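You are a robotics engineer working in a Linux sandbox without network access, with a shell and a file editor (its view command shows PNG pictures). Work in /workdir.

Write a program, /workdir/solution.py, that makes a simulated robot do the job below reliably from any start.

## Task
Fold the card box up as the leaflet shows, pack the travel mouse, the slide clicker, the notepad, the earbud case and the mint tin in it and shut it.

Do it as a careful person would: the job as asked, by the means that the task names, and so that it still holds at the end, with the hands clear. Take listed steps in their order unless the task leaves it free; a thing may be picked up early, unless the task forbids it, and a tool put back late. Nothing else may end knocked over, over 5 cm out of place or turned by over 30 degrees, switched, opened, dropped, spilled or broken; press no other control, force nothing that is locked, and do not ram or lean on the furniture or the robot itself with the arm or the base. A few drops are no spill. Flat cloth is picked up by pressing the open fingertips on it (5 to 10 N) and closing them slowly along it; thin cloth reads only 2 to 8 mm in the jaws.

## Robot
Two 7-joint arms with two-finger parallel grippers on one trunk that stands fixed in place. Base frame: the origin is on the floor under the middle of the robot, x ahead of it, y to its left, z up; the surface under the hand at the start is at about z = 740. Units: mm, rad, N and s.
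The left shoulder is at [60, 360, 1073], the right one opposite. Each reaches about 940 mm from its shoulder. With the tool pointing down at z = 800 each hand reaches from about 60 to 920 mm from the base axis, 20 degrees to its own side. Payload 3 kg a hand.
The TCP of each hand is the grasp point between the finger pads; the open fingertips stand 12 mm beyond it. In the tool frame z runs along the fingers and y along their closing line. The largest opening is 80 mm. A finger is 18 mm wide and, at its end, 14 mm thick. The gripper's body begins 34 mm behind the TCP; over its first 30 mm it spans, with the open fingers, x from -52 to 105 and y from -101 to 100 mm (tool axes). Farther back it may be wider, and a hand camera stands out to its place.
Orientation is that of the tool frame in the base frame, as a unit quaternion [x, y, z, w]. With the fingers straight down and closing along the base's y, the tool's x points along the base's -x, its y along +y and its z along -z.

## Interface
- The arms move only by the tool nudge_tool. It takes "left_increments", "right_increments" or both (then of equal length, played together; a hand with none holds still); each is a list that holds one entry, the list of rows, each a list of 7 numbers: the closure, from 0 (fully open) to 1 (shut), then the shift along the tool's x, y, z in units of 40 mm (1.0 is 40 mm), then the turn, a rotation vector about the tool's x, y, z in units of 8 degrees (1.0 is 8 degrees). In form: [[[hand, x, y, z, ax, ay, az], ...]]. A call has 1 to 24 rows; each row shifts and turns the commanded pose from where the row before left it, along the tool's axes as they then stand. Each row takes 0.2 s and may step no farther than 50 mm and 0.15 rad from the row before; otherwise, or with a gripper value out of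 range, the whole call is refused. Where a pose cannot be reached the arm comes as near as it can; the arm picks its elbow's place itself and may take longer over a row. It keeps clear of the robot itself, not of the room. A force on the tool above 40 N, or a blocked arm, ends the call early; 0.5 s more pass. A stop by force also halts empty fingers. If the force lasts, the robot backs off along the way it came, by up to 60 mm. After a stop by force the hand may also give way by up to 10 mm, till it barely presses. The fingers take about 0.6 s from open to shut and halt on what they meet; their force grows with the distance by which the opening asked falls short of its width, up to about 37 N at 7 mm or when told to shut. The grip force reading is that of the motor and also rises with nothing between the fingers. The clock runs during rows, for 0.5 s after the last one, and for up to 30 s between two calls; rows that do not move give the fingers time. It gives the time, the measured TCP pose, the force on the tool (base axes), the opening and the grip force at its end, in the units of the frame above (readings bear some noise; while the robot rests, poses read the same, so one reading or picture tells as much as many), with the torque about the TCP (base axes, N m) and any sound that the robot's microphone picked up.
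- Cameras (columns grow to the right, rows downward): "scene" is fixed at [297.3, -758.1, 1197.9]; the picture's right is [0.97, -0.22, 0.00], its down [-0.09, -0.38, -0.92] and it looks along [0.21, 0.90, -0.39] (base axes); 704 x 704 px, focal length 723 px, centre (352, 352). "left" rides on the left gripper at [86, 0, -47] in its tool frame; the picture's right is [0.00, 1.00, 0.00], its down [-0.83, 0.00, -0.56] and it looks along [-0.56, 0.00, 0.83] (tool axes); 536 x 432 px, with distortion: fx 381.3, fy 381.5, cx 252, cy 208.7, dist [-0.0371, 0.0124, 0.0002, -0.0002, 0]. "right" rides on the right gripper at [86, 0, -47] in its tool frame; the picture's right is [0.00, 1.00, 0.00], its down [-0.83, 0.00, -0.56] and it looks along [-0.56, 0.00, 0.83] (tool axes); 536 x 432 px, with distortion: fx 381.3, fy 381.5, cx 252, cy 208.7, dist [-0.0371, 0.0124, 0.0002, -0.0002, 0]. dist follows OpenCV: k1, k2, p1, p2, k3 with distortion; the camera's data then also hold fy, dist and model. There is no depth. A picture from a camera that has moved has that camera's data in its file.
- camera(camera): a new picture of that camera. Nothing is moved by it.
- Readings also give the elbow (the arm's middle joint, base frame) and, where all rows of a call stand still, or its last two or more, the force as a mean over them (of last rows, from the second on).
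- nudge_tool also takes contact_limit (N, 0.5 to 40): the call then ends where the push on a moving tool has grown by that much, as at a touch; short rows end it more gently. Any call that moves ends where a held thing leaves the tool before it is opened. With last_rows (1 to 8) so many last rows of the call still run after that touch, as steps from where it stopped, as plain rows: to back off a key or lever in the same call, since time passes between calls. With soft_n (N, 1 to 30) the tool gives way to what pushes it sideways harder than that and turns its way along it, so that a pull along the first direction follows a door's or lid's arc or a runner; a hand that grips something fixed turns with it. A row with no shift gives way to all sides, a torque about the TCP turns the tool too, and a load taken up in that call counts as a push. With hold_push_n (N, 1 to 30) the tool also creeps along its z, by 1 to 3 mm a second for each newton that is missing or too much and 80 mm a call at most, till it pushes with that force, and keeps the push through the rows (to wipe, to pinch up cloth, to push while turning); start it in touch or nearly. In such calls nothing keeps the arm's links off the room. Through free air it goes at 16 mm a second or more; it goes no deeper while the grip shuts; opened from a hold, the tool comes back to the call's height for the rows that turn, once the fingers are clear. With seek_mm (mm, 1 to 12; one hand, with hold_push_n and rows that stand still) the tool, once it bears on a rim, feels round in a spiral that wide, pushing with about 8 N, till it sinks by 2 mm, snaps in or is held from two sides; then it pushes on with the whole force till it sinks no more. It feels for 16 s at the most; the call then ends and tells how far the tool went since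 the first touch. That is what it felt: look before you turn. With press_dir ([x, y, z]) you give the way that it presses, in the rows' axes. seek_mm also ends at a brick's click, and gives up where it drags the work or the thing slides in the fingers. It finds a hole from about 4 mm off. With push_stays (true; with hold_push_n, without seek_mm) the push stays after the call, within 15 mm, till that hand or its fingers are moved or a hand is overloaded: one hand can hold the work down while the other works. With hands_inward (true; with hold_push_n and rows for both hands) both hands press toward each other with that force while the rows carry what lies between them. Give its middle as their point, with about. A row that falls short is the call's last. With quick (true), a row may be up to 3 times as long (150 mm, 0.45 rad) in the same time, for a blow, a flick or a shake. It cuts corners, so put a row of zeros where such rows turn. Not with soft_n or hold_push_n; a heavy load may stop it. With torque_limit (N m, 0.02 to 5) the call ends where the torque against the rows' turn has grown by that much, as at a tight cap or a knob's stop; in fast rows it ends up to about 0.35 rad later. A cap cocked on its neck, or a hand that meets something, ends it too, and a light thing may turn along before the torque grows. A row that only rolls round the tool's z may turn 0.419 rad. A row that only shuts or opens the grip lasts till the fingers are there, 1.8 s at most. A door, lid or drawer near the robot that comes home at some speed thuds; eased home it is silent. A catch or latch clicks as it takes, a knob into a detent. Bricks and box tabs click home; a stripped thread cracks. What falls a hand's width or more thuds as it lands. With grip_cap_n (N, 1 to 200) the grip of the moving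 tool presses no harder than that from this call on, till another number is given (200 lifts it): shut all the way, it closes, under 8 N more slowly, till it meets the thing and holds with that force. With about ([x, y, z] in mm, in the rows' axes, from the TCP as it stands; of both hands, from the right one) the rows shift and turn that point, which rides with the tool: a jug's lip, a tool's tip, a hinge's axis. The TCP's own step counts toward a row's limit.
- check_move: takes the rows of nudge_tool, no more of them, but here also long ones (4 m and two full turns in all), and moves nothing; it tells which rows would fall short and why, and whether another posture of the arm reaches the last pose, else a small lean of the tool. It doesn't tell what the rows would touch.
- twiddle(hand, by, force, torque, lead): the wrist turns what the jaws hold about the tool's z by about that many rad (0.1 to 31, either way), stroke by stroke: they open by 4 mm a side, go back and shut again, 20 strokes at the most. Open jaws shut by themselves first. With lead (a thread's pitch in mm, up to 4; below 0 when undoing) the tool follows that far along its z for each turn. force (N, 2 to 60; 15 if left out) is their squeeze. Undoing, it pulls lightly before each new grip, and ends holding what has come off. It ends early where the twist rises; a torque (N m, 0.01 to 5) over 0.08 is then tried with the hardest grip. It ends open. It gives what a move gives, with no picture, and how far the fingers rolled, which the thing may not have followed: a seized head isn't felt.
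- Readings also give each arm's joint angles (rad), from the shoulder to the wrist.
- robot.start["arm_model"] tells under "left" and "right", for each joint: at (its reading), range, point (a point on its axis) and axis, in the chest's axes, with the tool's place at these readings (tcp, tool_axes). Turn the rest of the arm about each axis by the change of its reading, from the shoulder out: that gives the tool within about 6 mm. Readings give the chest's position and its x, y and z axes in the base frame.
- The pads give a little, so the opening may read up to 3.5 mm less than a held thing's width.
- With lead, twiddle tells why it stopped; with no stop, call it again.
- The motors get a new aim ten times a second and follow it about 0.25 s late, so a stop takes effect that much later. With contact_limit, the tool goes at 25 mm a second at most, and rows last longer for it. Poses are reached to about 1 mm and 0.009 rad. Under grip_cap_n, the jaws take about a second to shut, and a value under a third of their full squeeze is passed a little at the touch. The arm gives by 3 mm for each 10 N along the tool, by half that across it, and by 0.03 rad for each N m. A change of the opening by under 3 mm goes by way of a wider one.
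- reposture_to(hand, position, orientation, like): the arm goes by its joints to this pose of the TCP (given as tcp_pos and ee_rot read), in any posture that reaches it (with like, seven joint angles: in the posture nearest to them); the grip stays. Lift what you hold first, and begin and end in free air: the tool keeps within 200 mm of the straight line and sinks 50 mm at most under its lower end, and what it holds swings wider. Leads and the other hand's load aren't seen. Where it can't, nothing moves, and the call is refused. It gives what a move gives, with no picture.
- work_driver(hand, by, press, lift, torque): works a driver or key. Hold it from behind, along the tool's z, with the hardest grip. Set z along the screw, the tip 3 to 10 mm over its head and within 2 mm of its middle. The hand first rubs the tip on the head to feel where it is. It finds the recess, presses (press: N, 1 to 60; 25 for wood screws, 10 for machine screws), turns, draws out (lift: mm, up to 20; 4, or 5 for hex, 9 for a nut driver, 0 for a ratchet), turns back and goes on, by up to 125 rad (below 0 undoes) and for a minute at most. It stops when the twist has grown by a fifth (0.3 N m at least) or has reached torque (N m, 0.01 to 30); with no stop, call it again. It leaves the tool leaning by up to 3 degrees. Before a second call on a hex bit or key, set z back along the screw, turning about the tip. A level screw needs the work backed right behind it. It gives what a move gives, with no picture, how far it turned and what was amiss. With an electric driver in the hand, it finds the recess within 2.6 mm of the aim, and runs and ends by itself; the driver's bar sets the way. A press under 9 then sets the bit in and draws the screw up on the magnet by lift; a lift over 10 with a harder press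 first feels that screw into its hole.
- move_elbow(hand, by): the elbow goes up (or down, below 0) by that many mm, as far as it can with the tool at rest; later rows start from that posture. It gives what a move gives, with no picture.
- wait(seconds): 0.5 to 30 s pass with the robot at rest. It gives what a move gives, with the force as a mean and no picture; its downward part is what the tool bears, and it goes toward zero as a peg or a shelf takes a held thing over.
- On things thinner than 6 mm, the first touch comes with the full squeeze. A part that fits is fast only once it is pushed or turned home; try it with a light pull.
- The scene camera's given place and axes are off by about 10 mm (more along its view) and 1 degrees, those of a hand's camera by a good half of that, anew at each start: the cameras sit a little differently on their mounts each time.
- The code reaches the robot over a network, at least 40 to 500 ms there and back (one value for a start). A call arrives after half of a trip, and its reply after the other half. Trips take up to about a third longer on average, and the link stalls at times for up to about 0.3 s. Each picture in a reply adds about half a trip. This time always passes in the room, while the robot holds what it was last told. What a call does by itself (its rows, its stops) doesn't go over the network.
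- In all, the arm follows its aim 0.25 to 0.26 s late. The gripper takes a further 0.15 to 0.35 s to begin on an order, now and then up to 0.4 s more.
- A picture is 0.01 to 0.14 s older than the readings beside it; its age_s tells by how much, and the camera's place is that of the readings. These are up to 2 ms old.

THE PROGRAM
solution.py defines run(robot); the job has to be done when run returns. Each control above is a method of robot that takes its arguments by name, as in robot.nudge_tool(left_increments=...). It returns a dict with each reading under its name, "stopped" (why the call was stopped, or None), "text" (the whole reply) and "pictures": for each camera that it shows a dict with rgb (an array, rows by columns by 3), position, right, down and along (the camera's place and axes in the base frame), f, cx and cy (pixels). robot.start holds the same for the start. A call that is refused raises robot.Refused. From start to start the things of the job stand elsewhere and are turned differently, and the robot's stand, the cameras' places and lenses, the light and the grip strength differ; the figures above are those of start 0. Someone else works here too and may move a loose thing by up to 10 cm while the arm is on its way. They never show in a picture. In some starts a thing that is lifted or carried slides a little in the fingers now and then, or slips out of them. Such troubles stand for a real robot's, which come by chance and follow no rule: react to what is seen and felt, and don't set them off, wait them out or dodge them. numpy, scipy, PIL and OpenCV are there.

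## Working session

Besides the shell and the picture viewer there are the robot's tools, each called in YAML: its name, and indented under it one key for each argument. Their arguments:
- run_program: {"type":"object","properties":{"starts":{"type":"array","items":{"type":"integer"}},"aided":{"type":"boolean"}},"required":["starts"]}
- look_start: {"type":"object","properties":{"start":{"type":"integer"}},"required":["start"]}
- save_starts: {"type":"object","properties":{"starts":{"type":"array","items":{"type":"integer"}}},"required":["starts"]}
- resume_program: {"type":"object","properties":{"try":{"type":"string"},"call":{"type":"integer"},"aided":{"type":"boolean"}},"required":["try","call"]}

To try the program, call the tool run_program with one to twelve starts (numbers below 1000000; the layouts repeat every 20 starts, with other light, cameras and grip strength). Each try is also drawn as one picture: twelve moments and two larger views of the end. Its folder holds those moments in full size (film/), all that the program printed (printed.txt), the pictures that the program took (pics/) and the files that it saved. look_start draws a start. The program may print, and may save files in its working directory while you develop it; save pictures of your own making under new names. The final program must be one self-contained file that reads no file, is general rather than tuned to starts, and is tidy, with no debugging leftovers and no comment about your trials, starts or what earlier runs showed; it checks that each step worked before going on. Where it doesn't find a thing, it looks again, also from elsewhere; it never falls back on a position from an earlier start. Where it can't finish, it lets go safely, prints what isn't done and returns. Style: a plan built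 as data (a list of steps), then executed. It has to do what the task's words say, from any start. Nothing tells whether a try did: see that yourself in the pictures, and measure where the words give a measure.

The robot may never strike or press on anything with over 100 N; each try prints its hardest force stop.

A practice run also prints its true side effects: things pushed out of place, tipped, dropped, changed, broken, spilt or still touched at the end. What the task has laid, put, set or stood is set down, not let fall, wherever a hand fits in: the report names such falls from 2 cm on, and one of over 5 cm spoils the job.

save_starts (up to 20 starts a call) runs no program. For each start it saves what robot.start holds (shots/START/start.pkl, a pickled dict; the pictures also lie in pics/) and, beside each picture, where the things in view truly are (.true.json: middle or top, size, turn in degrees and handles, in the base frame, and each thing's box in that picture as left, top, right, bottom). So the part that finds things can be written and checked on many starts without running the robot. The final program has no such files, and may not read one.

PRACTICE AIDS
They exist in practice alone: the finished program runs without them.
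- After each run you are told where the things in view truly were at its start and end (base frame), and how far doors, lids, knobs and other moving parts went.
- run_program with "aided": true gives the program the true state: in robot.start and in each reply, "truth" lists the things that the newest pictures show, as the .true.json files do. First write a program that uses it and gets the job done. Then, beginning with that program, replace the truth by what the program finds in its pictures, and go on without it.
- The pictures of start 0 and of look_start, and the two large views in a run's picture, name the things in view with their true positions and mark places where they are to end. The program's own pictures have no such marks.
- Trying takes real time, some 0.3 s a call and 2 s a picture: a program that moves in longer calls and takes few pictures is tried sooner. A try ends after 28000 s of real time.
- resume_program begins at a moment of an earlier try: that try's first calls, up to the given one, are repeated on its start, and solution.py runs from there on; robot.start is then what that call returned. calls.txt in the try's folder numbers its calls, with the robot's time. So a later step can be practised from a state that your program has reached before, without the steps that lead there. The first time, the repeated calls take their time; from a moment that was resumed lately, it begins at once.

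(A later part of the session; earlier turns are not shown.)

run_program:
  starts: [35,55,40,45,46,72,56,59,47,43]
  aided: true

```text
start 35: the program ran to its end; ended at 1308 s after 611 calls; force stops 3, the hardest at 40 N; side effects: none; picture: runs/082_start35/film.png
truly, at the start (base frame, mm): card box middle [450.0, 193.0, 741.0], turned 10.0 degrees; travel mouse middle [331.0, -285.0, 754.0], turned 55.0 degrees; card box inside top [450.0, 195.0, 743.0], turned 10.0 degrees; slide clicker middle [513.0, -100.0, 749.0], turned -111.0 degrees; notepad middle [592.0, -241.0, 750.0], turned -42.0 degrees; earbud case middle [409.0, -185.0, 751.0], turned -113.0 degrees; mint tin middle [505.0, -188.0, 749.0], turned 70.0 degrees; black bag roll middle [450.0, -375.0, 822.0], turned -90.0 degrees; green bag roll middle [545.0, -375.0, 822.0], turned -90.0 degrees; blue bag roll middle [355.0, -375.0, 822.0], turned -90.0 degrees; box leaflet middle [718.0, 141.0, 873.0], turned -92.0 degrees; card box right side middle [569.0, 214.0, 741.0], turned to 0.0 degrees (shut 90.0, open 0.0); rod middle [450.0, -464.0, 760.0], turned -90.0 degrees; card box right front ear middle [588.0, 108.0, 741.0], turned to -0.0 degrees (shut 90.0, open 0.0); card box right back ear middle [551.0, 318.0, 741.0], turned to 0.0 degrees (shut 90.0, open 0.0); rod middle [450.0, -504.0, 760.0], turned -90.0 degrees
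truly, at the end (base frame, mm): card box middle [397.0, 81.0, 741.0], turned 0.0 degrees; blue bag roll middle [355.0, -375.0, 822.0], turned -90.0 degrees; black bag roll middle [450.0, -375.0, 822.0], turned -90.0 degrees; green bag roll middle [545.0, -375.0, 822.0], turned -90.0 degrees; rod middle [450.0, -464.0, 760.0], turned -90.0 degrees; rod middle [450.0, -504.0, 760.0], turned -90.0 degrees; card box wall top middle [398.0, 3.0, 791.0], turned to 88.3 degrees (shut 90.0, open 0.0); rod rest middle [450.0, -505.0, 751.0], turned 0.0 degrees; card box front wall middle [398.0, -1.0, 766.0], turned to 89.5 degrees (shut 90.0, open 0.0); card box inner wall middle [398.0, 6.0, 767.0], turned to 92.2 degrees (shut 90.0, open 0.0); rod middle [450.0, -544.0, 760.0], turned -90.0 degrees; card box lid middle [397.0, 88.0, 791.0], turned to 92.2 degrees (shut 90.0, open 0.0); card box back wall middle [397.0, 164.0, 766.0], turned to 87.4 degrees (shut 90.0, open 0.0); card box left lid wing middle [305.0, 85.0, 772.0], turned to 87.7 degrees (shut 90.0, open 0.0); card box right side middle [494.0, 82.0, 766.0], turned to 89.2 degrees (shut 90.0, open 0.0); card box left side middle [301.0, 81.0, 766.0], turned to 89.2 degrees (shut 90.0, open 0.0)
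truly, parts that move: card box right side turns from 90 (shut) to 0 (open) degrees: 0 at the start, 0 to 147.6 on the way, 89.2 at the end; card box right front ear turns from 90 (shut) to 0 (open) degrees: -0 at the start, -26.8 to 148.2 on the way, 89.6 at the end; card box right back ear turns from 90 (shut) to 0 (open) degrees: 0 at the start, -27.2 to 149.3 on the way, 89.4 at the end; card box front wall turns from 90 (shut) to 0 (open) degrees: -0 at the start, -1.2 to 91.1 on the way, 89.5 at the end; card box back wall turns from 90 (shut) to 0 (open) degrees: -0 at the start, -0.7 to 90.5 on the way, 87.4 at the end; card box wall top turns from 90 (shut) to 0 (open) degrees: -0 at the start, -0.3 to 88.3 on the way, 88.3 at the end; card box inner wall turns from 90 (shut) to 0 (open) degrees: -0 at the start, -0 to 122.2 on the way, 92.2 at the end; card box lid turns from 90 (shut) to 0 (open) degrees: 0 at the start, -3.8 to 92.3 on the way, 92.2 at the end
UNDONE [] step 23 hitches []

start 55: the program ran to its end; ended at 1259 s after 574 calls; force stops 0; side effects: none; picture: runs/082_start55/film.png
truly, at the start (base frame, mm): card box middle [450.0, 193.0, 741.0], turned 10.0 degrees; travel mouse middle [331.0, -285.0, 754.0], turned 55.0 degrees; card box inside top [450.0, 195.0, 743.0], turned 10.0 degrees; slide clicker middle [513.0, -99.0, 749.0], turned -111.0 degrees; notepad middle [592.0, -241.0, 750.0], turned -42.0 degrees; earbud case middle [409.0, -185.0, 751.0], turned -112.0 degrees; mint tin middle [505.0, -188.0, 749.0], turned 70.0 degrees; green bag roll middle [545.0, -375.0, 822.0], turned -90.0 degrees; box leaflet middle [718.0, 141.0, 873.0], turned -92.0 degrees; black bag roll middle [450.0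, -375.0, 822.0], turned -90.0 degrees; card box right side middle [569.0, 214.0, 741.0], turned to 0.0 degrees (shut 90.0, open 0.0); card box right front ear middle [588.0, 109.0, 741.0], turned to -0.0 degrees (shut 90.0, open 0.0); blue bag roll middle [355.0, -375.0, 822.0], turned -90.0 degrees; card box right back ear middle [551.0, 319.0, 741.0], turned to 0.0 degrees (shut 90.0, open 0.0); card box front wall middle [469.0, 89.0, 741.0], turned to -0.0 degrees (shut 90.0, open 0.0); card box wall top middle [474.0, 61.0, 741.0], turned to -0.0 degrees (shut 90.0, open 0.0)
truly, at the end (base frame, mm): card box middle [401.0, 77.0, 741.0], turned 0.0 degrees; blue bag roll middle [355.0, -375.0, 822.0], turned -90.0 degrees; black bag roll middle [450.0, -375.0, 822.0], turned -90.0 degrees; green bag roll middle [545.0, -375.0, 822.0], turned -90.0 degrees; rod middle [450.0, -464.0, 760.0], turned -90.0 degrees; rod middle [450.0, -504.0, 760.0], turned -90.0 degrees; card box wall top middle [401.0, -1.0, 791.0], turned to 88.6 degrees (shut 90.0, open 0.0); rod rest middle [450.0, -505.0, 751.0], turned 0.0 degrees; card box front wall middle [401.0, -4.0, 766.0], turned to 89.5 degrees (shut 90.0, open 0.0); card box inner wall middle [401.0, 2.0, 767.0], turned to 92.0 degrees (shut 90.0, open 0.0); rod middle [450.0, -544.0, 760.0], turned -90.0 degrees; card box lid middle [401.0, 84.0, 790.0], turned to 92.5 degrees (shut 90.0, open 0.0); card box back wall middle [401.0, 160.0, 766.0], turned to 87.6 degrees (shut 90.0, open 0.0); card box left lid wing middle [309.0, 82.0, 771.0], turned to 89.8 degrees (shut 90.0, open 0.0); card box left side middle [304.0, 78.0, 766.0], turned to 89.2 degrees (shut 90.0, open 0.0); card box right side middle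 [498.0, 77.0, 766.0], turned to 89.2 degrees (shut 90.0, open 0.0)
truly, parts that move: card box right side turns from 90 (shut) to 0 (open) degrees: 0 at the start, 0 to 148 on the way, 89.2 at the end; card box right front ear turns from 90 (shut) to 0 (open) degrees: -0 at the start, -27.8 to 148.4 on the way, 89.6 at the end; card box right back ear turns from 90 (shut) to 0 (open) degrees: 0 at the start, -27.8 to 147.9 on the way, 89.4 at the end; card box front wall turns from 90 (shut) to 0 (open) degrees: -0 at the start, -0.2 to 90.7 on the way, 89.5 at the end; card box wall top turns from 90 (shut) to 0 (open) degrees: -0 at the start, -0.2 to 88.6 on the way, 88.6 at the end; card box back wall turns from 90 (shut) to 0 (open) degrees: -0 at the start, -4.7 to 90.5 on the way, 87.6 at the end; card box lid turns from 90 (shut) to 0 (open) degrees: 0 at the start, -3.7 to 92.5 on the way, 92.5 at the end; card box left side turns from 90 (shut) to 0 (open) degrees: 0 at the start, 0 to 148.2 on the way, 89.2 at the end
UNDONE [] step 23 hitches []

start 40: the program ran to its end; ended at 1186 s after 593 calls; force stops 1, the hardest at 40 N; side effects: none; picture: runs/082_start40/film.png
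truly, at the start (base frame, mm): card box middle [408.0, 200.0, 741.0], turned 5.0 degrees; travel mouse middle [330.0, -77.0, 754.0], turned -62.0 degrees; card box inside top [407.0, 202.0, 743.0], turned 5.0 degrees; slide clicker middle [443.0, -216.0, 749.0], turned 157.0 degrees; notepad middle [320.0, -202.0, 750.0], turned -15.0 degrees; earbud case middle [676.0, -76.0, 751.0], turned 56.0 degrees; mint tin middle [521.0, -29.0, 749.0], turned 162.0 degrees; green bag roll middle [545.0, -325.0, 822.0], turned -90.0 degrees; black bag roll middle [450.0, -325.0, 822.0], turned -90.0 degrees; box leaflet middle [702.0, 210.0, 873.0], turned -81.0 degrees; card box right side middle [528.0, 210.0, 741.0], turned to 0.0 degrees (shut 90.0, open 0.0); card box right back ear middle [520.0, 315.0, 741.0], turned to 0.0 degrees (shut 90.0, open 0.0); card box right front ear middle [537.0, 102.0, 741.0], turned to -0.0 degrees (shut 90.0, open 0.0); card box back wall middle [399.0, 306.0, 741.0], turned to -0.0 degrees (shut 90.0, open 0.0); blue bag roll middle [355.0, -325.0, 822.0], turned -90.0 degrees; card box front wall middle [416.0, 94.0, 741.0], turned to -0.0 degrees (shut 90.0, open 0.0)
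truly, at the end (base frame, mm): card box middle [399.0, 143.0, 741.0], turned -1.0 degrees; black bag roll middle [450.0, -325.0, 822.0], turned -90.0 degrees; blue bag roll middle [355.0, -325.0, 822.0], turned -90.0 degrees; green bag roll middle [545.0, -325.0, 822.0], turned -90.0 degrees; rod middle [450.0, -414.0, 760.0], turned -90.0 degrees; rod middle [450.0, -454.0, 760.0], turned -90.0 degrees; rod rest middle [450.0, -455.0, 751.0], turned 0.0 degrees; rod middle [450.0, -494.0, 760.0], turned -90.0 degrees; card box back wall middle [401.0, 225.0, 766.0], turned to 87.4 degrees (shut 90.0, open 0.0); card box left back ear middle [331.0, 222.0, 766.0], turned to 89.4 degrees (shut 90.0, open 0.0); card box wall top middle [398.0, 64.0, 791.0], turned to 88.2 degrees (shut 90.0, open 0.0); card box front wall middle [398.0, 61.0, 766.0], turned to 89.5 degrees (shut 90.0, open 0.0); card box inner wall middle [398.0, 67.0, 767.0], turned to 92.3 degrees (shut 90.0, open 0.0); card box lid middle [400.0, 150.0, 791.0], turned to 92.0 degrees (shut 90.0, open 0.0)
truly, parts that move: card box right side turns from 90 (shut) to 0 (open) degrees: 0 at the start, 0 to 143.9 on the way, 89.2 at the end; card box right back ear turns from 90 (shut) to 0 (open) degrees: 0 at the start, -17.3 to 147.8 on the way, 89.4 at the end; card box right front ear turns from 90 (shut) to 0 (open) degrees: -0 at the start, -17 to 151.3 on the way, 89.6 at the end; card box back wall turns from 90 (shut) to 0 (open) degrees: -0 at the start, -1.1 to 90.5 on the way, 87.4 at the end; card box front wall turns from 90 (shut) to 0 (open) degrees: -0 at the start, -0.3 to 91 on the way, 89.5 at the end; card box right lid wing turns from 90 (shut) to 0 (open) degrees: 0 at the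 start, 0 to 154.9 on the way, 90.1 at the end; card box left side turns from 90 (shut) to 0 (open) degrees: 0 at the start, 0 to 145.9 on the way, 89 at the end; card box left back ear turns from 90 (shut) to 0 (open) degrees: 0 at the start, -8.1 to 146.8 on the way, 89.4 at the end
UNDONE [] step 23 hitches []

start 45: the program ran to its end; ended at 1277 s after 613 calls; force stops 0; side effects: none; picture: runs/082_start45/film.png
truly, at the start (base frame, mm): card box middle [403.0, 245.0, 741.0], turned 1.0 degrees; travel mouse middle [349.0, -58.0, 754.0], turned -131.0 degrees; card box inside top [403.0, 246.0, 743.0], turned 1.0 degrees; slide clicker middle [423.0, -198.0, 749.0], turned -30.0 degrees; notepad middle [573.0, -109.0, 750.0], turned 119.0 degrees; earbud case middle [481.0, -22.0, 751.0], turned -95.0 degrees; mint tin middle [587.0, -232.0, 749.0], turned -98.0 degrees; box leaflet middle [723.0, 274.0, 873.0], turned -94.0 degrees; black bag roll middle [450.0, -325.0, 822.0], turned -90.0 degrees; green bag roll middle [545.0, -325.0, 822.0], turned -90.0 degrees; card box right back ear middle [522.0, 352.0, 741.0], turned to 0.0 degrees (shut 90.0, open 0.0); card box right side middle [524.0, 247.0, 741.0], turned to 0.0 degrees (shut 90.0, open 0.0); blue bag roll middle [355.0, -325.0, 822.0], turned -90.0 degrees; card box right lid wing middle [511.0, 457.0, 741.0], turned to 0.0 degrees (shut 90.0, open 0.0); card box back wall middle [401.0, 351.0, 741.0], turned to -0.0 degrees (shut 90.0, open 0.0); card box right front ear middle [526.0, 139.0, 741.0], turned to -0.0 degrees (shut 90.0, open 0.0)
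truly, at the end (base frame, mm): card box middle [398.0, 150.0, 741.0], turned -2.0 degrees; blue bag roll middle [355.0, -325.0, 822.0], turned -90.0 degrees; black bag roll middle [450.0, -325.0, 822.0], turned -90.0 degrees; green bag roll middle [545.0, -325.0, 822.0], turned -90.0 degrees; rod middle [450.0, -414.0, 760.0], turned -90.0 degrees; rod middle [450.0, -454.0, 760.0], turned -90.0 degrees; rod rest middle [450.0, -455.0, 751.0], turned 0.0 degrees; rod middle [450.0, -494.0, 760.0], turned -90.0 degrees; card box back wall middle [401.0, 233.0, 766.0], turned to 87.5 degrees (shut 90.0, open 0.0); card box wall top middle [396.0, 72.0, 791.0], turned to 89.9 degrees (shut 90.0, open 0.0); card box lid middle [398.0, 157.0, 789.0], turned to 93.8 degrees (shut 90.0, open 0.0); card box front wall middle [396.0, 69.0, 766.0], turned to 89.5 degrees (shut 90.0, open 0.0); box leaflet middle [725.0, 274.0, 873.0], turned -93.0 degrees; card box inner wall middle [396.0, 75.0, 766.0], turned to 90.6 degrees (shut 90.0, open 0.0)
truly, parts that move: card box right back ear turns from 90 (shut) to 0 (open) degrees: 0 at the start, -27.7 to 144.6 on the way, 89.4 at the end; card box right side turns from 90 (shut) to 0 (open) degrees: 0 at the start, 0 to 147.8 on the way, 89.5 at the end; card box right lid wing turns from 90 (shut) to 0 (open) degrees: 0 at the start, 0 to 151.2 on the way, 88.6 at the end; card box back wall turns from 90 (shut) to 0 (open) degrees: -0 at the start, -1.1 to 90.5 on the way, 87.5 at the end; card box right front ear turns from 90 (shut) to 0 (open) degrees: -0 at the start, -27.3 to 150.2 on the way, 89.6 at the end; card box lid turns from 90 (shut) to 0 (open) degrees: 0 at the start, -3.7 to 93.9 on the way, 93.8 at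 the end; card box front wall turns from 90 (shut) to 0 (open) degrees: -0 at the start, -2.1 to 90.6 on the way, 89.5 at the end; card box left side turns from 90 (shut) to 0 (open) degrees: 0 at the start, 0 to 145.9 on the way, 89.4 at the end
UNDONE [] step 23 hitches [9]

start 46: the program ran to its end; ended at 2633 s after 1621 calls; force stops 2, the hardest at 40 N; side effects: travel mouse was let fall 3 cm into its place; picture: runs/082_start46/film.png
truly, at the start (base frame, mm): card box middle [469.0, 188.0, 741.0], turned -5.0 degrees; travel mouse middle [541.0, -193.0, 754.0], turned 93.0 degrees; card box inside top [470.0, 190.0, 743.0], turned -5.0 degrees; slide clicker middle [371.0, -218.0, 749.0], turned 165.0 degrees; notepad middle [664.0, -99.0, 750.0], turned -86.0 degrees; earbud case middle [319.0, -42.0, 751.0], turned 59.0 degrees; mint tin middle [422.0, -87.0, 749.0], turned 124.0 degrees; box leaflet middle [714.0, 194.0, 873.0], turned -93.0 degrees; green bag roll middle [545.0, -325.0, 822.0], turned -90.0 degrees; black bag roll middle [450.0, -325.0, 822.0], turned -90.0 degrees; blue bag roll middle [355.0, -325.0, 822.0], turned -90.0 degrees; card box right back ear middle [599.0, 283.0, 741.0], turned to 0.0 degrees (shut 90.0, open 0.0); card box right side middle [590.0, 178.0, 741.0], turned to 0.0 degrees (shut 90.0, open 0.0); card box right lid wing middle [597.0, 388.0, 741.0], turned to 0.0 degrees (shut 90.0, open 0.0); rod middle [450.0, -414.0, 760.0], turned -90.0 degrees; card box right front ear middle [581.0, 71.0, 741.0], turned to -0.0 degrees (shut 90.0, open 0.0)
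truly, at the end (base frame, mm): card box middle [401.0, 136.0, 741.0], turned 0.0 degrees; travel mouse middle [400.0, 96.0, 780.0], turned -178.0 degrees; card box inside top [401.0, 138.0, 743.0], turned 0.0 degrees; slide clicker middle [371.0, -218.0, 749.0], turned 165.0 degrees; notepad middle [664.0, -99.0, 750.0], turned -86.0 degrees; earbud case middle [319.0, -42.0, 751.0], turned 59.0 degrees; mint tin middle [422.0, -87.0, 749.0], turned 124.0 degrees; card box lid flap middle [401.0, 369.0, 896.0], turned to 48.9 degrees (shut 90.0, open 0.0); blue bag roll middle [355.0, -325.0, 822.0], turned -90.0 degrees; black bag roll middle [450.0, -325.0, 822.0], turned -90.0 degrees; green bag roll middle [545.0, -325.0, 822.0], turned -90.0 degrees; card box lid middle [401.0, 312.0, 825.0], turned to -0.1 degrees (shut 90.0, open 0.0); card box right lid wing middle [493.0, 302.0, 841.0], turned to 89.1 degrees (shut 90.0, open 0.0); card box left lid wing middle [308.0, 302.0, 841.0], turned to 88.4 degrees (shut 90.0, open 0.0); rod middle [450.0, -414.0, 760.0], turned -90.0 degrees; rod middle [450.0, -454.0, 760.0], turned -90.0 degrees
truly, parts that move: card box right back ear turns from 90 (shut) to 0 (open) degrees: 0 at the start, -23.1 to 148.7 on the way, 85.2 at the end; card box right side turns from 90 (shut) to 0 (open) degrees: 0 at the start, 0 to 146.2 on the way, 89 at the end; card box right lid wing turns from 90 (shut) to 0 (open) degrees: 0 at the start, 0 to 152 on the way, 89.1 at the end; card box right front ear turns from 90 (shut) to 0 (open) degrees: -0 at the start, -22.8 to 149.6 on the way, 89.6 at the end; card box back wall turns from 90 (shut) to 0 (open) degrees: -0 at the start, -1.4 to 42.2 on the way, 41.7 at the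 end; card box lid turns from 90 (shut) to 0 (open) degrees: 0 at the start, -3.7 to 13.6 on the way, -0.1 at the end; card box left back ear turns from 90 (shut) to 0 (open) degrees: 0 at the start, -8.5 to 149.4 on the way, 85.6 at the end; card box left side turns from 90 (shut) to 0 (open) degrees: 0 at the start, 0 to 146.3 on the way, 89 at the end
UNDONE ['pack the travel mouse'] step 17 hitches [17, 17, 17, 17, 17, 17, 17]

start 72: the program ran to its end; ended at 1445 s after 738 calls; force stops 0; side effects: none; picture: runs/082_start72/film.png
truly, at the start (base frame, mm): card box middle [441.0, 241.0, 741.0], turned 15.0 degrees; travel mouse middle [337.0, -82.0, 754.0], turned -136.0 degrees; card box inside top [441.0, 242.0, 743.0], turned 15.0 degrees; slide clicker middle [500.0, -197.0, 749.0], turned -113.0 degrees; notepad middle [504.0, 13.0, 750.0], turned 161.0 degrees; earbud case middle [408.0, 13.0, 751.0], turned 2.0 degrees; mint tin middle [294.0, 25.0, 749.0], turned -91.0 degrees; black bag roll middle [450.0, -275.0, 822.0], turned -90.0 degrees; green bag roll middle [545.0, -275.0, 822.0], turned -90.0 degrees; blue bag roll middle [355.0, -275.0, 822.0], turned -90.0 degrees; card box back wall middle [414.0, 344.0, 741.0], turned to -0.0 degrees (shut 90.0, open 0.0); card box right side middle [559.0, 272.0, 741.0], turned to 0.0 degrees (shut 90.0, open 0.0); card box left side middle [324.0, 210.0, 741.0], turned to 0.0 degrees (shut 90.0, open 0.0); card box right back ear middle [532.0, 374.0, 741.0], turned to 0.0 degrees (shut 90.0, open 0.0); card box front wall middle [469.0, 138.0, 741.0], turned to -0.0 degrees (shut 90.0, open 0.0); card box left back ear middle [298.0, 312.0, 741.0], turned to 0.0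 degrees (shut 90.0, open 0.0)
truly, at the end (base frame, mm): card box middle [398.0, 202.0, 741.0], turned 0.0 degrees; blue bag roll middle [355.0, -275.0, 822.0], turned -90.0 degrees; black bag roll middle [450.0, -275.0, 822.0], turned -90.0 degrees; green bag roll middle [545.0, -275.0, 822.0], turned -90.0 degrees; rod middle [450.0, -364.0, 760.0], turned -90.0 degrees; rod middle [450.0, -404.0, 760.0], turned -90.0 degrees; rod rest middle [450.0, -405.0, 751.0], turned 0.0 degrees; rod middle [450.0, -444.0, 760.0], turned -90.0 degrees; card box back wall middle [398.0, 284.0, 766.0], turned to 88.0 degrees (shut 90.0, open 0.0); card box lid middle [398.0, 209.0, 790.0], turned to 92.0 degrees (shut 90.0, open 0.0); card box right side middle [495.0, 202.0, 766.0], turned to 89.2 degrees (shut 90.0, open 0.0); card box left lid wing middle [306.0, 205.0, 772.0], turned to 88.3 degrees (shut 90.0, open 0.0); card box left side middle [302.0, 202.0, 766.0], turned to 89.2 degrees (shut 90.0, open 0.0); dispenser base middle [460.0, -620.0, 752.0], turned -90.0 degrees
truly, parts that move: card box back wall turns from 90 (shut) to 0 (open) degrees: -0 at the start, -2.4 to 90.5 on the way, 88 at the end; card box right side turns from 90 (shut) to 0 (open) degrees: 0 at the start, 0 to 146.7 on the way, 89.2 at the end; card box left side turns from 90 (shut) to 0 (open) degrees: 0 at the start, 0 to 147.4 on the way, 89.2 at the end; card box right back ear turns from 90 (shut) to 0 (open) degrees: 0 at the start, -24.4 to 147.4 on the way, 89.4 at the end; card box front wall turns from 90 (shut) to 0 (open) degrees: -0 at the start, -0.2 to 90.7 on the way, 89.5 at the end; card box left back ear turns from 90 (shut) to 0 (open) degrees: 0 at the start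, -9.8 to 147.6 on the way, 89.4 at the end; card box wall top turns from 90 (shut) to 0 (open) degrees: -0 at the start, -0.2 to 88.4 on the way, 88.3 at the end; card box lid turns from 90 (shut) to 0 (open) degrees: 0 at the start, -3.8 to 92 on the way, 92 at the end
UNDONE [] step 23 hitches [1, 2, 9, 9, 18]

start 56: the program ran to its end; ended at 1524 s after 733 calls; force stops 1, the hardest at 40 N; side effects: none; picture: runs/082_start56/film.png
truly, at the start (base frame, mm): card box middle [500.0, 35.0, 741.0], turned 14.0 degrees; travel mouse middle [384.0, -184.0, 754.0], turned 106.0 degrees; card box inside top [499.0, 37.0, 743.0], turned 14.0 degrees; slide clicker middle [512.0, -279.0, 749.0], turned -16.0 degrees; notepad middle [465.0, -393.0, 750.0], turned 174.0 degrees; earbud case middle [385.0, -335.0, 751.0], turned -10.0 degrees; mint tin middle [651.0, -252.0, 749.0], turned 85.0 degrees; black bag roll middle [500.0, -475.0, 822.0], turned -90.0 degrees; blue bag roll middle [405.0, -475.0, 822.0], turned -90.0 degrees; green bag roll middle [595.0, -475.0, 822.0], turned -90.0 degrees; card box left side middle [382.0, 5.0, 741.0], turned to 0.0 degrees (shut 90.0, open 0.0); rod middle [500.0, -564.0, 760.0], turned -90.0 degrees; card box left back ear middle [356.0, 108.0, 741.0], turned to 0.0 degrees (shut 90.0, open 0.0); card box back wall middle [474.0, 138.0, 741.0], turned to -0.0 degrees (shut 90.0, open 0.0); card box left front ear middle [409.0, -99.0, 741.0], turned to -0.0 degrees (shut 90.0, open 0.0); rod middle [500.0, -604.0, 760.0], turned -90.0 degrees
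truly, at the end (base frame, mm): card box middle [424.0, -21.0, 741.0], turned -5.0 degrees; blue bag roll middle [405.0, -475.0, 822.0], turned -90.0 degrees; card box wall top middle [418.0, -99.0, 791.0], turned to 88.5 degrees (shut 90.0, open 0.0); black bag roll middle [500.0, -475.0, 822.0], turned -90.0 degrees; card box front wall middle [417.0, -102.0, 766.0], turned to 89.5 degrees (shut 90.0, open 0.0); card box inner wall middle [418.0, -96.0, 767.0], turned to 92.0 degrees (shut 90.0, open 0.0); card box lid flap middle [418.0, -91.0, 768.0], turned to 84.9 degrees (shut 90.0, open 0.0); green bag roll middle [595.0, -475.0, 822.0], turned -90.0 degrees; card box lid middle [425.0, -14.0, 789.0], turned to 93.3 degrees (shut 90.0, open 0.0); card box left lid wing middle [334.0, -9.0, 771.0], turned to 94.3 degrees (shut 90.0, open 0.0); card box left side middle [328.0, -13.0, 766.0], turned to 89.4 degrees (shut 90.0, open 0.0); card box right side middle [520.0, -29.0, 766.0], turned to 89.4 degrees (shut 90.0, open 0.0); rod middle [500.0, -564.0, 760.0], turned -90.0 degrees; card box back wall middle [431.0, 62.0, 766.0], turned to 87.5 degrees (shut 90.0, open 0.0); card box left back ear middle [362.0, 63.0, 766.0], turned to 89.4 degrees (shut 90.0, open 0.0); rod middle [500.0, -604.0, 760.0], turned -90.0 degrees
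truly, parts that move: card box left side turns from 90 (shut) to 0 (open) degrees: 0 at the start, 0 to 147.6 on the way, 89.4 at the end; card box left back ear turns from 90 (shut) to 0 (open) degrees: 0 at the start, -10.3 to 148.4 on the way, 89.4 at the end; card box back wall turns from 90 (shut) to 0 (open) degrees: -0 at the start, -1.7 to 90.6 on the way, 87.5 at the end; card box left front ear turns from 90 (shut) to 0 (open) degrees: -0 at the start, -26.8 to 149 on the way, 89.6 at the end; card box front wall turns from 90 (shut) to 0 (open) degrees: -0 at the start, -1.6 to 91.2 on the way, 89.5 at the end; card box left lid wing turns from 90 (shut) to 0 (open) degrees: 0 at the start, 0 to 162.9 on the way, 94.3 at the end; card box wall top turns from 90 (shut) to 0 (open) degrees: -0 at the start, -0.1 to 88.5 on the way, 88.5 at the end; card box lid turns from 90 (shut) to 0 (open) degrees: 0 at the start, -3.8 to 93.4 on the way, 93.3 at the end
UNDONE [] step 23 hitches [3, 3, 14, 22, 22]

start 59: the program ran to its end; ended at 1242 s after 552 calls; force stops 0; side effects: none; picture: runs/082_start59/film.png
truly, at the start (base frame, mm): card box middle [559.0, 243.0, 741.0], turned 26.0 degrees; travel mouse middle [569.0, -60.0, 754.0], turned 80.0 degrees; card box inside top [558.0, 245.0, 743.0], turned 26.0 degrees; slide clicker middle [474.0, -163.0, 749.0], turned -38.0 degrees; notepad middle [668.0, -252.0, 750.0], turned 77.0 degrees; earbud case middle [718.0, -104.0, 751.0], turned -127.0 degrees; mint tin middle [622.0, -161.0, 749.0], turned -145.0 degrees; black bag roll middle [600.0, -325.0, 822.0], turned -90.0 degrees; green bag roll middle [695.0, -325.0, 822.0], turned -90.0 degrees; blue bag roll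 middle [505.0, -325.0, 822.0], turned -90.0 degrees; rod middle [600.0, -413.0, 760.0], turned -90.0 degrees; rod middle [600.0, -453.0, 760.0], turned -90.0 degrees; rod rest middle [600.0, -455.0, 751.0], turned 0.0 degrees; rod middle [600.0, -493.0, 760.0], turned -90.0 degrees; card box left side middle [450.0, 190.0, 741.0], turned to 0.0 degrees (shut 90.0, open 0.0); card box back wall middle [512.0, 339.0, 741.0], turned to -0.0 degrees (shut 90.0, open 0.0)
truly, at the end (base frame, mm): card box middle [509.0, 115.0, 741.0], turned -1.0 degrees; blue bag roll middle [505.0, -325.0, 822.0], turned -90.0 degrees; black bag roll middle [600.0, -325.0, 822.0], turned -90.0 degrees; rod middle [600.0, -413.0, 760.0], turned -90.0 degrees; green bag roll middle [695.0, -325.0, 822.0], turned -90.0 degrees; rod middle [600.0, -453.0, 760.0], turned -90.0 degrees; rod rest middle [600.0, -455.0, 751.0], turned 0.0 degrees; card box wall top middle [508.0, 37.0, 791.0], turned to 87.9 degrees (shut 90.0, open 0.0); rod middle [600.0, -493.0, 760.0], turned -90.0 degrees; card box left back ear middle [441.0, 195.0, 766.0], turned to 89.4 degrees (shut 90.0, open 0.0); card box front wall middle [508.0, 34.0, 766.0], turned to 89.5 degrees (shut 90.0, open 0.0); card box inner wall middle [508.0, 40.0, 767.0], turned to 92.7 degrees (shut 90.0, open 0.0); card box back wall middle [511.0, 198.0, 766.0], turned to 87.3 degrees (shut 90.0, open 0.0)
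truly, parts that move: card box left side turns from 90 (shut) to 0 (open) degrees: 0 at the start, 0 to 144.5 on the way, 89 at the end; card box back wall turns from 90 (shut) to 0 (open) degrees: -0 at the start, -2 to 90.5 on the way, 87.3 at the end; card box left back ear turns from 90 (shut) to 0 (open) degrees: 0 at the start, -5.3 to 148.1 on the way, 89.4 at the end; card box front wall turns from 90 (shut) to 0 (open) degrees: -0 at the start, -1 to 91.3 on the way, 89.5 at the end; card box left front ear turns from 90 (shut) to 0 (open) degrees: -0 at the start, -18.5 to 149.8 on the way, 89.6 at the end; card box wall top turns from 90 (shut) to 0 (open) degrees: -0 at the start, -0.2 to 87.9 on the way, 87.9 at the end; card box right side turns from 90 (shut) to 0 (open) degrees: 0 at the start, 0 to 146.1 on the way, 89.2 at the end; card box left lid wing turns from 90 (shut) to 0 (open) degrees: 0 at the start, 0 to 150.7 on the way, 88 at the end
UNDONE [] step 23 hitches []

start 47: the program ran to its end; ended at 1289 s after 626 calls; force stops 1, the hardest at 40 N; side effects: none; picture: runs/082_start47/film.png
truly, at the start (base frame, mm): card box middle [496.0, 174.0, 741.0], turned -17.0 degrees; travel mouse middle [425.0, -165.0, 754.0], turned -122.0 degrees; card box inside top [497.0, 175.0, 743.0], turned -17.0 degrees; slide clicker middle [592.0, -202.0, 749.0], turned 170.0 degrees; notepad middle [673.0, -107.0, 750.0], turned 51.0 degrees; earbud case middle [539.0, -107.0, 751.0], turned -174.0 degrees; mint tin middle [678.0, -190.0, 749.0], turned -159.0 degrees; black bag roll middle [550.0, -375.0, 822.0], turned -90.0 degrees; blue bag roll middle [455.0, -375.0, 822.0], turned -90.0 degrees; green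 bag roll middle [645.0, -375.0, 822.0], turned -90.0 degrees; card box back wall middle [528.0, 275.0, 741.0], turned to -0.0 degrees (shut 90.0, open 0.0); card box right back ear middle [643.0, 239.0, 741.0], turned to 0.0 degrees (shut 90.0, open 0.0); card box inner wall middle [449.0, 19.0, 741.0], turned to -0.0 degrees (shut 90.0, open 0.0); card box right front ear middle [580.0, 35.0, 741.0], turned to -0.0 degrees (shut 90.0, open 0.0); card box right side middle [612.0, 138.0, 741.0], turned to 0.0 degrees (shut 90.0, open 0.0); rod middle [550.0, -463.0, 760.0], turned -90.0 degrees
truly, at the end (base frame, mm): card box middle [468.0, 76.0, 741.0], turned -1.0 degrees; blue bag roll middle [455.0, -375.0, 822.0], turned -90.0 degrees; black bag roll middle [550.0, -375.0, 822.0], turned -90.0 degrees; green bag roll middle [645.0, -375.0, 822.0], turned -90.0 degrees; rod middle [550.0, -463.0, 760.0], turned -90.0 degrees; card box wall top middle [467.0, -2.0, 791.0], turned to 89.5 degrees (shut 90.0, open 0.0); card box front wall middle [467.0, -6.0, 766.0], turned to 89.5 degrees (shut 90.0, open 0.0); card box inner wall middle [467.0, 1.0, 766.0], turned to 91.0 degrees (shut 90.0, open 0.0); rod middle [550.0, -503.0, 760.0], turned -90.0 degrees; rod rest middle [550.0, -505.0, 751.0], turned 0.0 degrees; rod middle [550.0, -543.0, 760.0], turned -90.0 degrees; card box lid middle [468.0, 83.0, 791.0], turned to 92.1 degrees (shut 90.0, open 0.0); card box left lid wing middle [376.0, 82.0, 772.0], turned to 88.0 degrees (shut 90.0, open 0.0); card box left side middle [371.0, 78.0, 766.0], turned to 89.2 degrees (shut 90.0, open 0.0); card box left back ear middle [400.0, 156.0, 766.0], turned to 89.4 degrees (shut 90.0, open 0.0); card box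 back wall middle [470.0, 159.0, 766.0], turned to 87.3 degrees (shut 90.0, open 0.0)
truly, parts that move: card box back wall turns from 90 (shut) to 0 (open) degrees: -0 at the start, -1 to 90.5 on the way, 87.3 at the end; card box right back ear turns from 90 (shut) to 0 (open) degrees: 0 at the start, -21.3 to 149.2 on the way, 89.4 at the end; card box inner wall turns from 90 (shut) to 0 (open) degrees: -0 at the start, -0 to 122.8 on the way, 91 at the end; card box right front ear turns from 90 (shut) to 0 (open) degrees: -0 at the start, -21 to 150.1 on the way, 89.6 at the end; card box right side turns from 90 (shut) to 0 (open) degrees: 0 at the start, 0 to 145.6 on the way, 89.2 at the end; card box lid turns from 90 (shut) to 0 (open) degrees: 0 at the start, -3.7 to 92.2 on the way, 92.1 at the end; card box right lid wing turns from 90 (shut) to 0 (open) degrees: 0 at the start, 0 to 151.8 on the way, 88 at the end; card box left back ear turns from 90 (shut) to 0 (open) degrees: 0 at the start, -11 to 148.6 on the way, 89.4 at the end
UNDONE [] step 23 hitches [2, 21, 22]

start 43: the program ran to its end; ended at 1454 s after 655 calls; force stops 2, the hardest at 40 N; side effects: none; picture: runs/082_start43/film.png
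truly, at the start (base frame, mm): card box middle [519.0, 117.0, 741.0], turned 23.0 degrees; travel mouse middle [457.0, -170.0, 754.0], turned -70.0 degrees; card box inside top [519.0, 119.0, 743.0], turned 23.0 degrees; slide clicker middle [628.0, -242.0, 749.0], turned 111.0 degrees; notepad middle [514.0, -264.0, 750.0], turned 79.0 degrees; earbud case middle [683.0, -330.0, 751.0], turned -70.0 degrees; mint tin middle [629.0, -139.0, 749.0], turned 54.0 degrees; black bag roll middle [550.0, -425.0, 822.0], turned -90.0 degrees; blue bag roll middle [455.0, -425.0, 822.0], turned -90.0 degrees; green bag roll middle [645.0, -425.0, 822.0], turned -90.0 degrees; box leaflet middle [832.0, 128.0, 873.0], turned -90.0 degrees; card box right side middle [631.0, 165.0, 741.0], turned to 0.0 degrees (shut 90.0, open 0.0); card box right back ear middle [589.0, 262.0, 741.0], turned to 0.0 degrees (shut 90.0, open 0.0); card box right front ear middle [673.0, 66.0, 741.0], turned to -0.0 degrees (shut 90.0, open 0.0); rod middle [550.0, -513.0, 760.0], turned -90.0 degrees; card box back wall middle [478.0, 215.0, 741.0], turned to -0.0 degrees (shut 90.0, open 0.0)
truly, at the end (base frame, mm): card box middle [459.0, 34.0, 741.0], turned -1.0 degrees; blue bag roll middle [455.0, -425.0, 822.0], turned -90.0 degrees; black bag roll middle [550.0, -425.0, 822.0], turned -90.0 degrees; card box wall top middle [457.0, -44.0, 791.0], turned to 88.6 degrees (shut 90.0, open 0.0); card box front wall middle [457.0, -48.0, 766.0], turned to 89.5 degrees (shut 90.0, open 0.0); card box inner wall middle [457.0, -41.0, 767.0], turned to 91.9 degrees (shut 90.0, open 0.0); card box lid flap middle [457.0, -36.0, 770.0], turned to 85.6 degrees (shut 90.0, open 0.0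); green bag roll middle [645.0, -425.0, 822.0], turned -90.0 degrees; rod middle [550.0, -513.0, 760.0], turned -90.0 degrees; card box lid middle [459.0, 41.0, 790.0], turned to 92.6 degrees (shut 90.0, open 0.0); card box left lid wing middle [366.0, 40.0, 772.0], turned to 87.7 degrees (shut 90.0, open 0.0); card box left side middle [362.0, 36.0, 766.0], turned to 89.2 degrees (shut 90.0, open 0.0); rod middle [550.0, -553.0, 760.0], turned -90.0 degrees; card box right side middle [556.0, 32.0, 766.0], turned to 89.2 degrees (shut 90.0, open 0.0); rod rest middle [550.0, -555.0, 751.0], turned 0.0 degrees; rod middle [550.0, -593.0, 760.0], turned -90.0 degrees
truly, parts that move: card box right side turns from 90 (shut) to 0 (open) degrees: 0 at the start, 0 to 146 on the way, 89.2 at the end; card box right back ear turns from 90 (shut) to 0 (open) degrees: 0 at the start, -22.5 to 147.5 on the way, 89.4 at the end; card box right front ear turns from 90 (shut) to 0 (open) degrees: -0 at the start, -22.2 to 149.6 on the way, 89.6 at the end; card box back wall turns from 90 (shut) to 0 (open) degrees: -0 at the start, -2.1 to 90.5 on the way, 87.4 at the end; card box right lid wing turns from 90 (shut) to 0 (open) degrees: 0 at the start, 0 to 149 on the way, 87.7 at the end; card box front wall turns from 90 (shut) to 0 (open) degrees: -0 at the start, -0.5 to 90.6 on the way, 89.5 at the end; card box wall top turns from 90 (shut) to 0 (open) degrees: 0 at the start, -0.2 to 88.6 on the way, 88.6 at the end; card box lid turns from 90 (shut) to 0 (open) degrees: 0 at the start, -3.7 to 92.7 on the way, 92.6 at the end
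UNDONE [] step 23 hitches [10, 14]
```

```bash
cd /workdir; awk '/^17 /{f=1} f' runs/082_start46/dev.txt | cut -c1-170 | grep -v 'see#' | head -40
```

```text
17 pack the travel mouse call 437 t=944 box [401 138   0]
  thing#50 travel mouse  1.00 moved [-2.6 -0.3 -0.4] err [-2.8  0.1] tilt 0 z 754.0
   ! 451 carry_low:1554 row 20 (right hand): the held thing left the tool; the commanded
HITCH 452 [('pack', 1605), ('check_grip', 1529)]
    . 452  box -0,-1,1,0,0  R(-33,-17,84 F0,0,-0 g10)
pack the travel mouse: the travel mouse is not in the jaws
17 pack the travel mouse call 460 t=987 box [401 136   0]
  thing#60 travel mouse FAILED 0.00 moved [0. 0. 0.] err [  2.7 -10.2] tilt 42 z 780.0 in box [  1.6 -50.5]
  thing#72 travel mouse FAILED 0.00 moved [0. 0. 0.] err [  2.8 -10.9] tilt 42 z 780.0 in box [  1.7 -51.2]
  thing#84 travel mouse FAILED 0.14 moved [0. 0. 0.] err [  3.3 -10.7] tilt 42 z 780.0 in box [  2.2 -51. ]
  thing#96 travel mouse FAILED 0.40 moved [0. 0. 0.] err [  3.4 -10.7] tilt 42 z 780.0 in box [  2.3 -51. ]
  thing#108 travel mouse FAILED 0.20 moved [0. 0. 0.] err [  3.6 -10.4] tilt 42 z 780.0 in box [  2.5 -50.7]
  thing#120 travel mouse FAILED 0.22 moved [0. 0. 0.] err [  3.5 -10.4] tilt 42 z 780.0 in box [  2.4 -50.8]
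HITCH 648 [('pack', 1600), ('pick_up', 1513)]
    . 648  box -0,-0,1,0,0 
pack the travel mouse: the travel mouse was not within the grasp
17 pack the travel mouse call 652 t=1257 box [401 136   0]
  thing#144 travel mouse FAILED 0.00 moved [0. 0. 0.] err [  3.4 -10.4] tilt 42 z 780.0 in box [  2.4 -50.3]
  thing#156 travel mouse FAILED 0.35 moved [0. 0. 0.] err [  3.3 -10.6] tilt 42 z 780.0 in box [  2.3 -50.5]
  thing#168 travel mouse FAILED 0.15 moved [0. 0. 0.] err [  2.7 -10.8] tilt 42 z 780.0 in box [  1.7 -50.7]
  thing#180 travel mouse FAILED 0.22 moved [0. 0. 0.] err [  3.5 -10.5] tilt 42 z 780.0 in box [  2.5 -50.4]
  thing#192 travel mouse FAILED 0.00 moved [0. 0. 0.] err [  3.3 -10.5] tilt 42 z 780.0 in box [  2.3 -50.4]
  thing#204 travel mouse FAILED 0.23 moved [0. 0. 0.] err [  3.4 -10.6] tilt 42 z 780.0 in box [  2.4 -50.5]
HITCH 841 [('pack', 1600), ('pick_up', 1513)]
    . 841  box -0,0,1,0,0 
pack the travel mouse: the travel mouse was not within the grasp
17 pack the travel mouse call 845 t=1526 box [401 136   0]
  thing#228 travel mouse FAILED 0.34 moved [0. 0. 0.] err [  3.3 -10.3] tilt 42 z 780.0 in box [  2.1 -50.2]
  thing#240 travel mouse FAILED 0.23 moved [0. 0. 0.] err [  3.2 -10.7] tilt 42 z 780.0 in box [  2.  -50.5]
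  thing#252 travel mouse FAILED 0.21 moved [0. 0. 0.] err [  3.2 -10.7] tilt 42 z 780.0 in box [  1.9 -50.6]
  thing#264 travel mouse FAILED 0.00 moved [0. 0. 0.] err [  3.5 -10.6] tilt 42 z 780.0 in box [  2.2 -50.5]
  thing#276 travel mouse FAILED 0.00 moved [0. 0. 0.] err [  3.5 -10.6] tilt 42 z 780.0 in box [  2.3 -50.4]
  thing#288 travel mouse FAILED 0.00 moved [0. 0. 0.] err [  3.3 -10.7] tilt 42 z 780.0 in box [  2.  -50.6]
HITCH 1034 [('pack', 1600), ('pick_up', 1513)]
    . 1034  box -0,0,1,0,0 
pack the travel mouse: the travel mouse was not within the grasp
17 pack the travel mouse call 1038 t=1805 box [401 135   0]
  thing#312 travel mouse FAILED 0.39 moved [0. 0. 0.] err [  3.3 -10.6] tilt 42 z 780.0 in box [  2.2 -49.4]
  thing#324 travel mouse FAILED 0.19 moved [0. 0. 0.] err [  3.3 -10.4] tilt 42 z 780.0 in box [  2.2 -49.2]
  thing#336 travel mouse FAILED 0.00 moved [0. 0. 0.] err [  3.  -10.9] tilt 42 z 780.0 in box [  1.9 -49.7]
```

```bash
cd /workdir; for s in 45 72 56 47 43; do echo == $s; grep -B1 -A2 HITCH runs/082_start$s/dev.txt | grep -v '^--' | cut -c1-170; done
```

```text
== 45
9 raise the front wall call 209 t=436 box [429 208   0]
HITCH 228 [('lift_front', 1182), ('clasp', 1062)]
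    . 228  box -10,10,8,0,4 FW13 wt18 iw20 bw4 L(78,25,103 F-1,-1,-0 g60) R(6,-140,56 F0,1,1 g8)
raise the front wall: the inner wall is not between the fingers
== 72
  see#14  0.93 moved [2 1 1] | 
HITCH 80 [('lift_near_side', 1093), ('clasp', 1062)]
    . 80  box 15,3,2,2,0  R(-94,-61,45 F1,0,0 g0)
raise the near side: the near side is not between the fingers
  see#19  0.99 0.69 0.99 0.99 moved [20  4  4] ns=74 (74) | ns74
HITCH 133 []
    . 133  box 0,0,2,-0,0 
set the near side square: the near side stands at only 74 degrees
9 raise the front wall call 271 t=559 box [432 256   1]
HITCH 292 [('lift_front', 1175), ('see_things', 851)]
    . 292  box -0,-0,2,-1,0 
raise the front wall: not found: earbud case
   ! 348 lift_front:1199  (row 1: the arm would meet the other arm; short by 9.0 mm and 0.035 rad)
HITCH 348 [('lift_front', 1199), ('go', 212), ('play', 179)]
    . 348  box -1,6,1,0,0 FW83 wt14 iw30 bw4 nfe89 ffe88 L(-1,265,15 F1,-2,20 g80) R(16,-69,74 F2,-3,4 g3)
raise the front wall: a pose is out of reach
   ! 572 pick_up:1521 row 5 (right hand): the held thing left the tool; the commanded 
HITCH 573 [('pack', 1600), ('pick_up', 1522), ('check_grip', 1529)]
    . 573  box -1,-1,1,-0,0  R(111,-336,84 F1,1,0 g1)
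pack the slide clicker: the slide clicker is not in the jaws
== 56
3 raise the far side call 118 t=242 box [410  43   1]
HITCH 129 [('lift_far_side', 1106), ('clasp', 1062)]
    . 129  box -38,4,2,3,0  L(105,9,37 F-0,0,-0 g0) R(-103,-54,32 F-0,0,-0 g70)
raise the far side: the far side is not between the fingers
3 raise the far side call 137 t=283 box [323  50   3]
HITCH 149 [('lift_far_side', 1106), ('clasp', 1062)]
    . 149  box -34,-1,5,-1,8 ns88 fs7 L(109,8,40 F-0,0,1 g7) R(-103,-58,35 F-0,-1,0 g70)
raise the far side: the far side is not between the fingers
  see#35  0.98 0.87 0.98 0.98 moved [ 4 -1 -1] nw=85 (83) | wt84 iw95 nw83
HITCH 421 []
    . 421  box -0,-0,2,0,0 
set the near wing square: the near wing stands at only 85 degrees
  see#63  0.51 0.48 0.48 0.93 0.94 0.70 0.51 moved [ 4  6 -2] l=57 (54) | bw52 l54 lf39 nbe86 nw94 fbe86
HITCH 635 []
    . 635  s74 crease(69,187) tip(35,210) box -1,2,1,1,0 
shut the lid: the lid stands at only 57 degrees
  see#66  0.46 0.39 0.40 0.96 0.96 0.61 0.46 moved [ 4 -9 -1] l=56 (54) | wt77 iw102
HITCH 673 []
    . 673  s74 crease(69,187) tip(35,210) box -0,2,1,1,0 
shut the lid: the lid stands at only 56 degrees
== 47
  see#15  0.95 0.94 0.71 0.95 moved [22  2  4] ns=71 (70) | ns70
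HITCH 88 []
    . 88  box -0,0,2,-0,0 
set the near side square: the near side stands at only 71 degrees
   ! 498 carry_low:1554 row 10 (right hand): the held thing left the tool; the commanded
HITCH 499 [('pack', 1605), ('check_grip', 1529)]
    . 499  box 0,2,1,0,0  R(-1,-12,85 F-0,0,0 g0)
pack the mint tin: the mint tin is not in the jaws
  see#59  0.50 0.47 0.52 0.94 0.94 0.68 0.50 moved [2 4 0] l=54 (54) | bw52 l54 lf39 nbe88
HITCH 562 []
    . 562  s74 crease(70,187) tip(36,210) box -0,0,1,0,0 
shut the lid: the lid stands at only 54 degrees
== 43
  see#30  0.69 0.92 0.87 0.79 0.98 0.69 moved [1 0 0] FW=57 (52) | FW52 wt35 iw70
HITCH 295 []
    . 295  box -0,1,2,-0,0 
roll the inner wall in: the front wall stands at only 57 degrees
  see#36  0.96 0.85 0.84 0.96 moved [ 3  1 -1] nw=88 (87) | wt86 iw93 nw87
HITCH 415 []
    . 415  box -1,-1,2,0,0 
set the near wing square: the near wing stands at only 88 degrees
```

```bash
cd /workdir && ls && wc -l src/*.py && ls runs 2>/dev/null | tail -30
```

```text
dev
pics
runs
shots
solution.py
src
start0
  279 src/a_base.py
  434 src/b_sight.py
  192 src/c_job.py
  471 src/d_fold.py
  251 src/e_pack.py
  100 src/f_plan.py
 1727 total
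080_start30
080_start31
080_start33
080_start34
080_start36
080_start39
080_start42
080_start52
081_start20
081_start23
081_start24
081_start26
081_start27
081_start28
081_start35
081_start36
081_start37
081_start38
081_start41
081_start49
082_start35
082_start40
082_start43
082_start45
082_start46
082_start47
082_start55
082_start56
082_start59
082_start72
```

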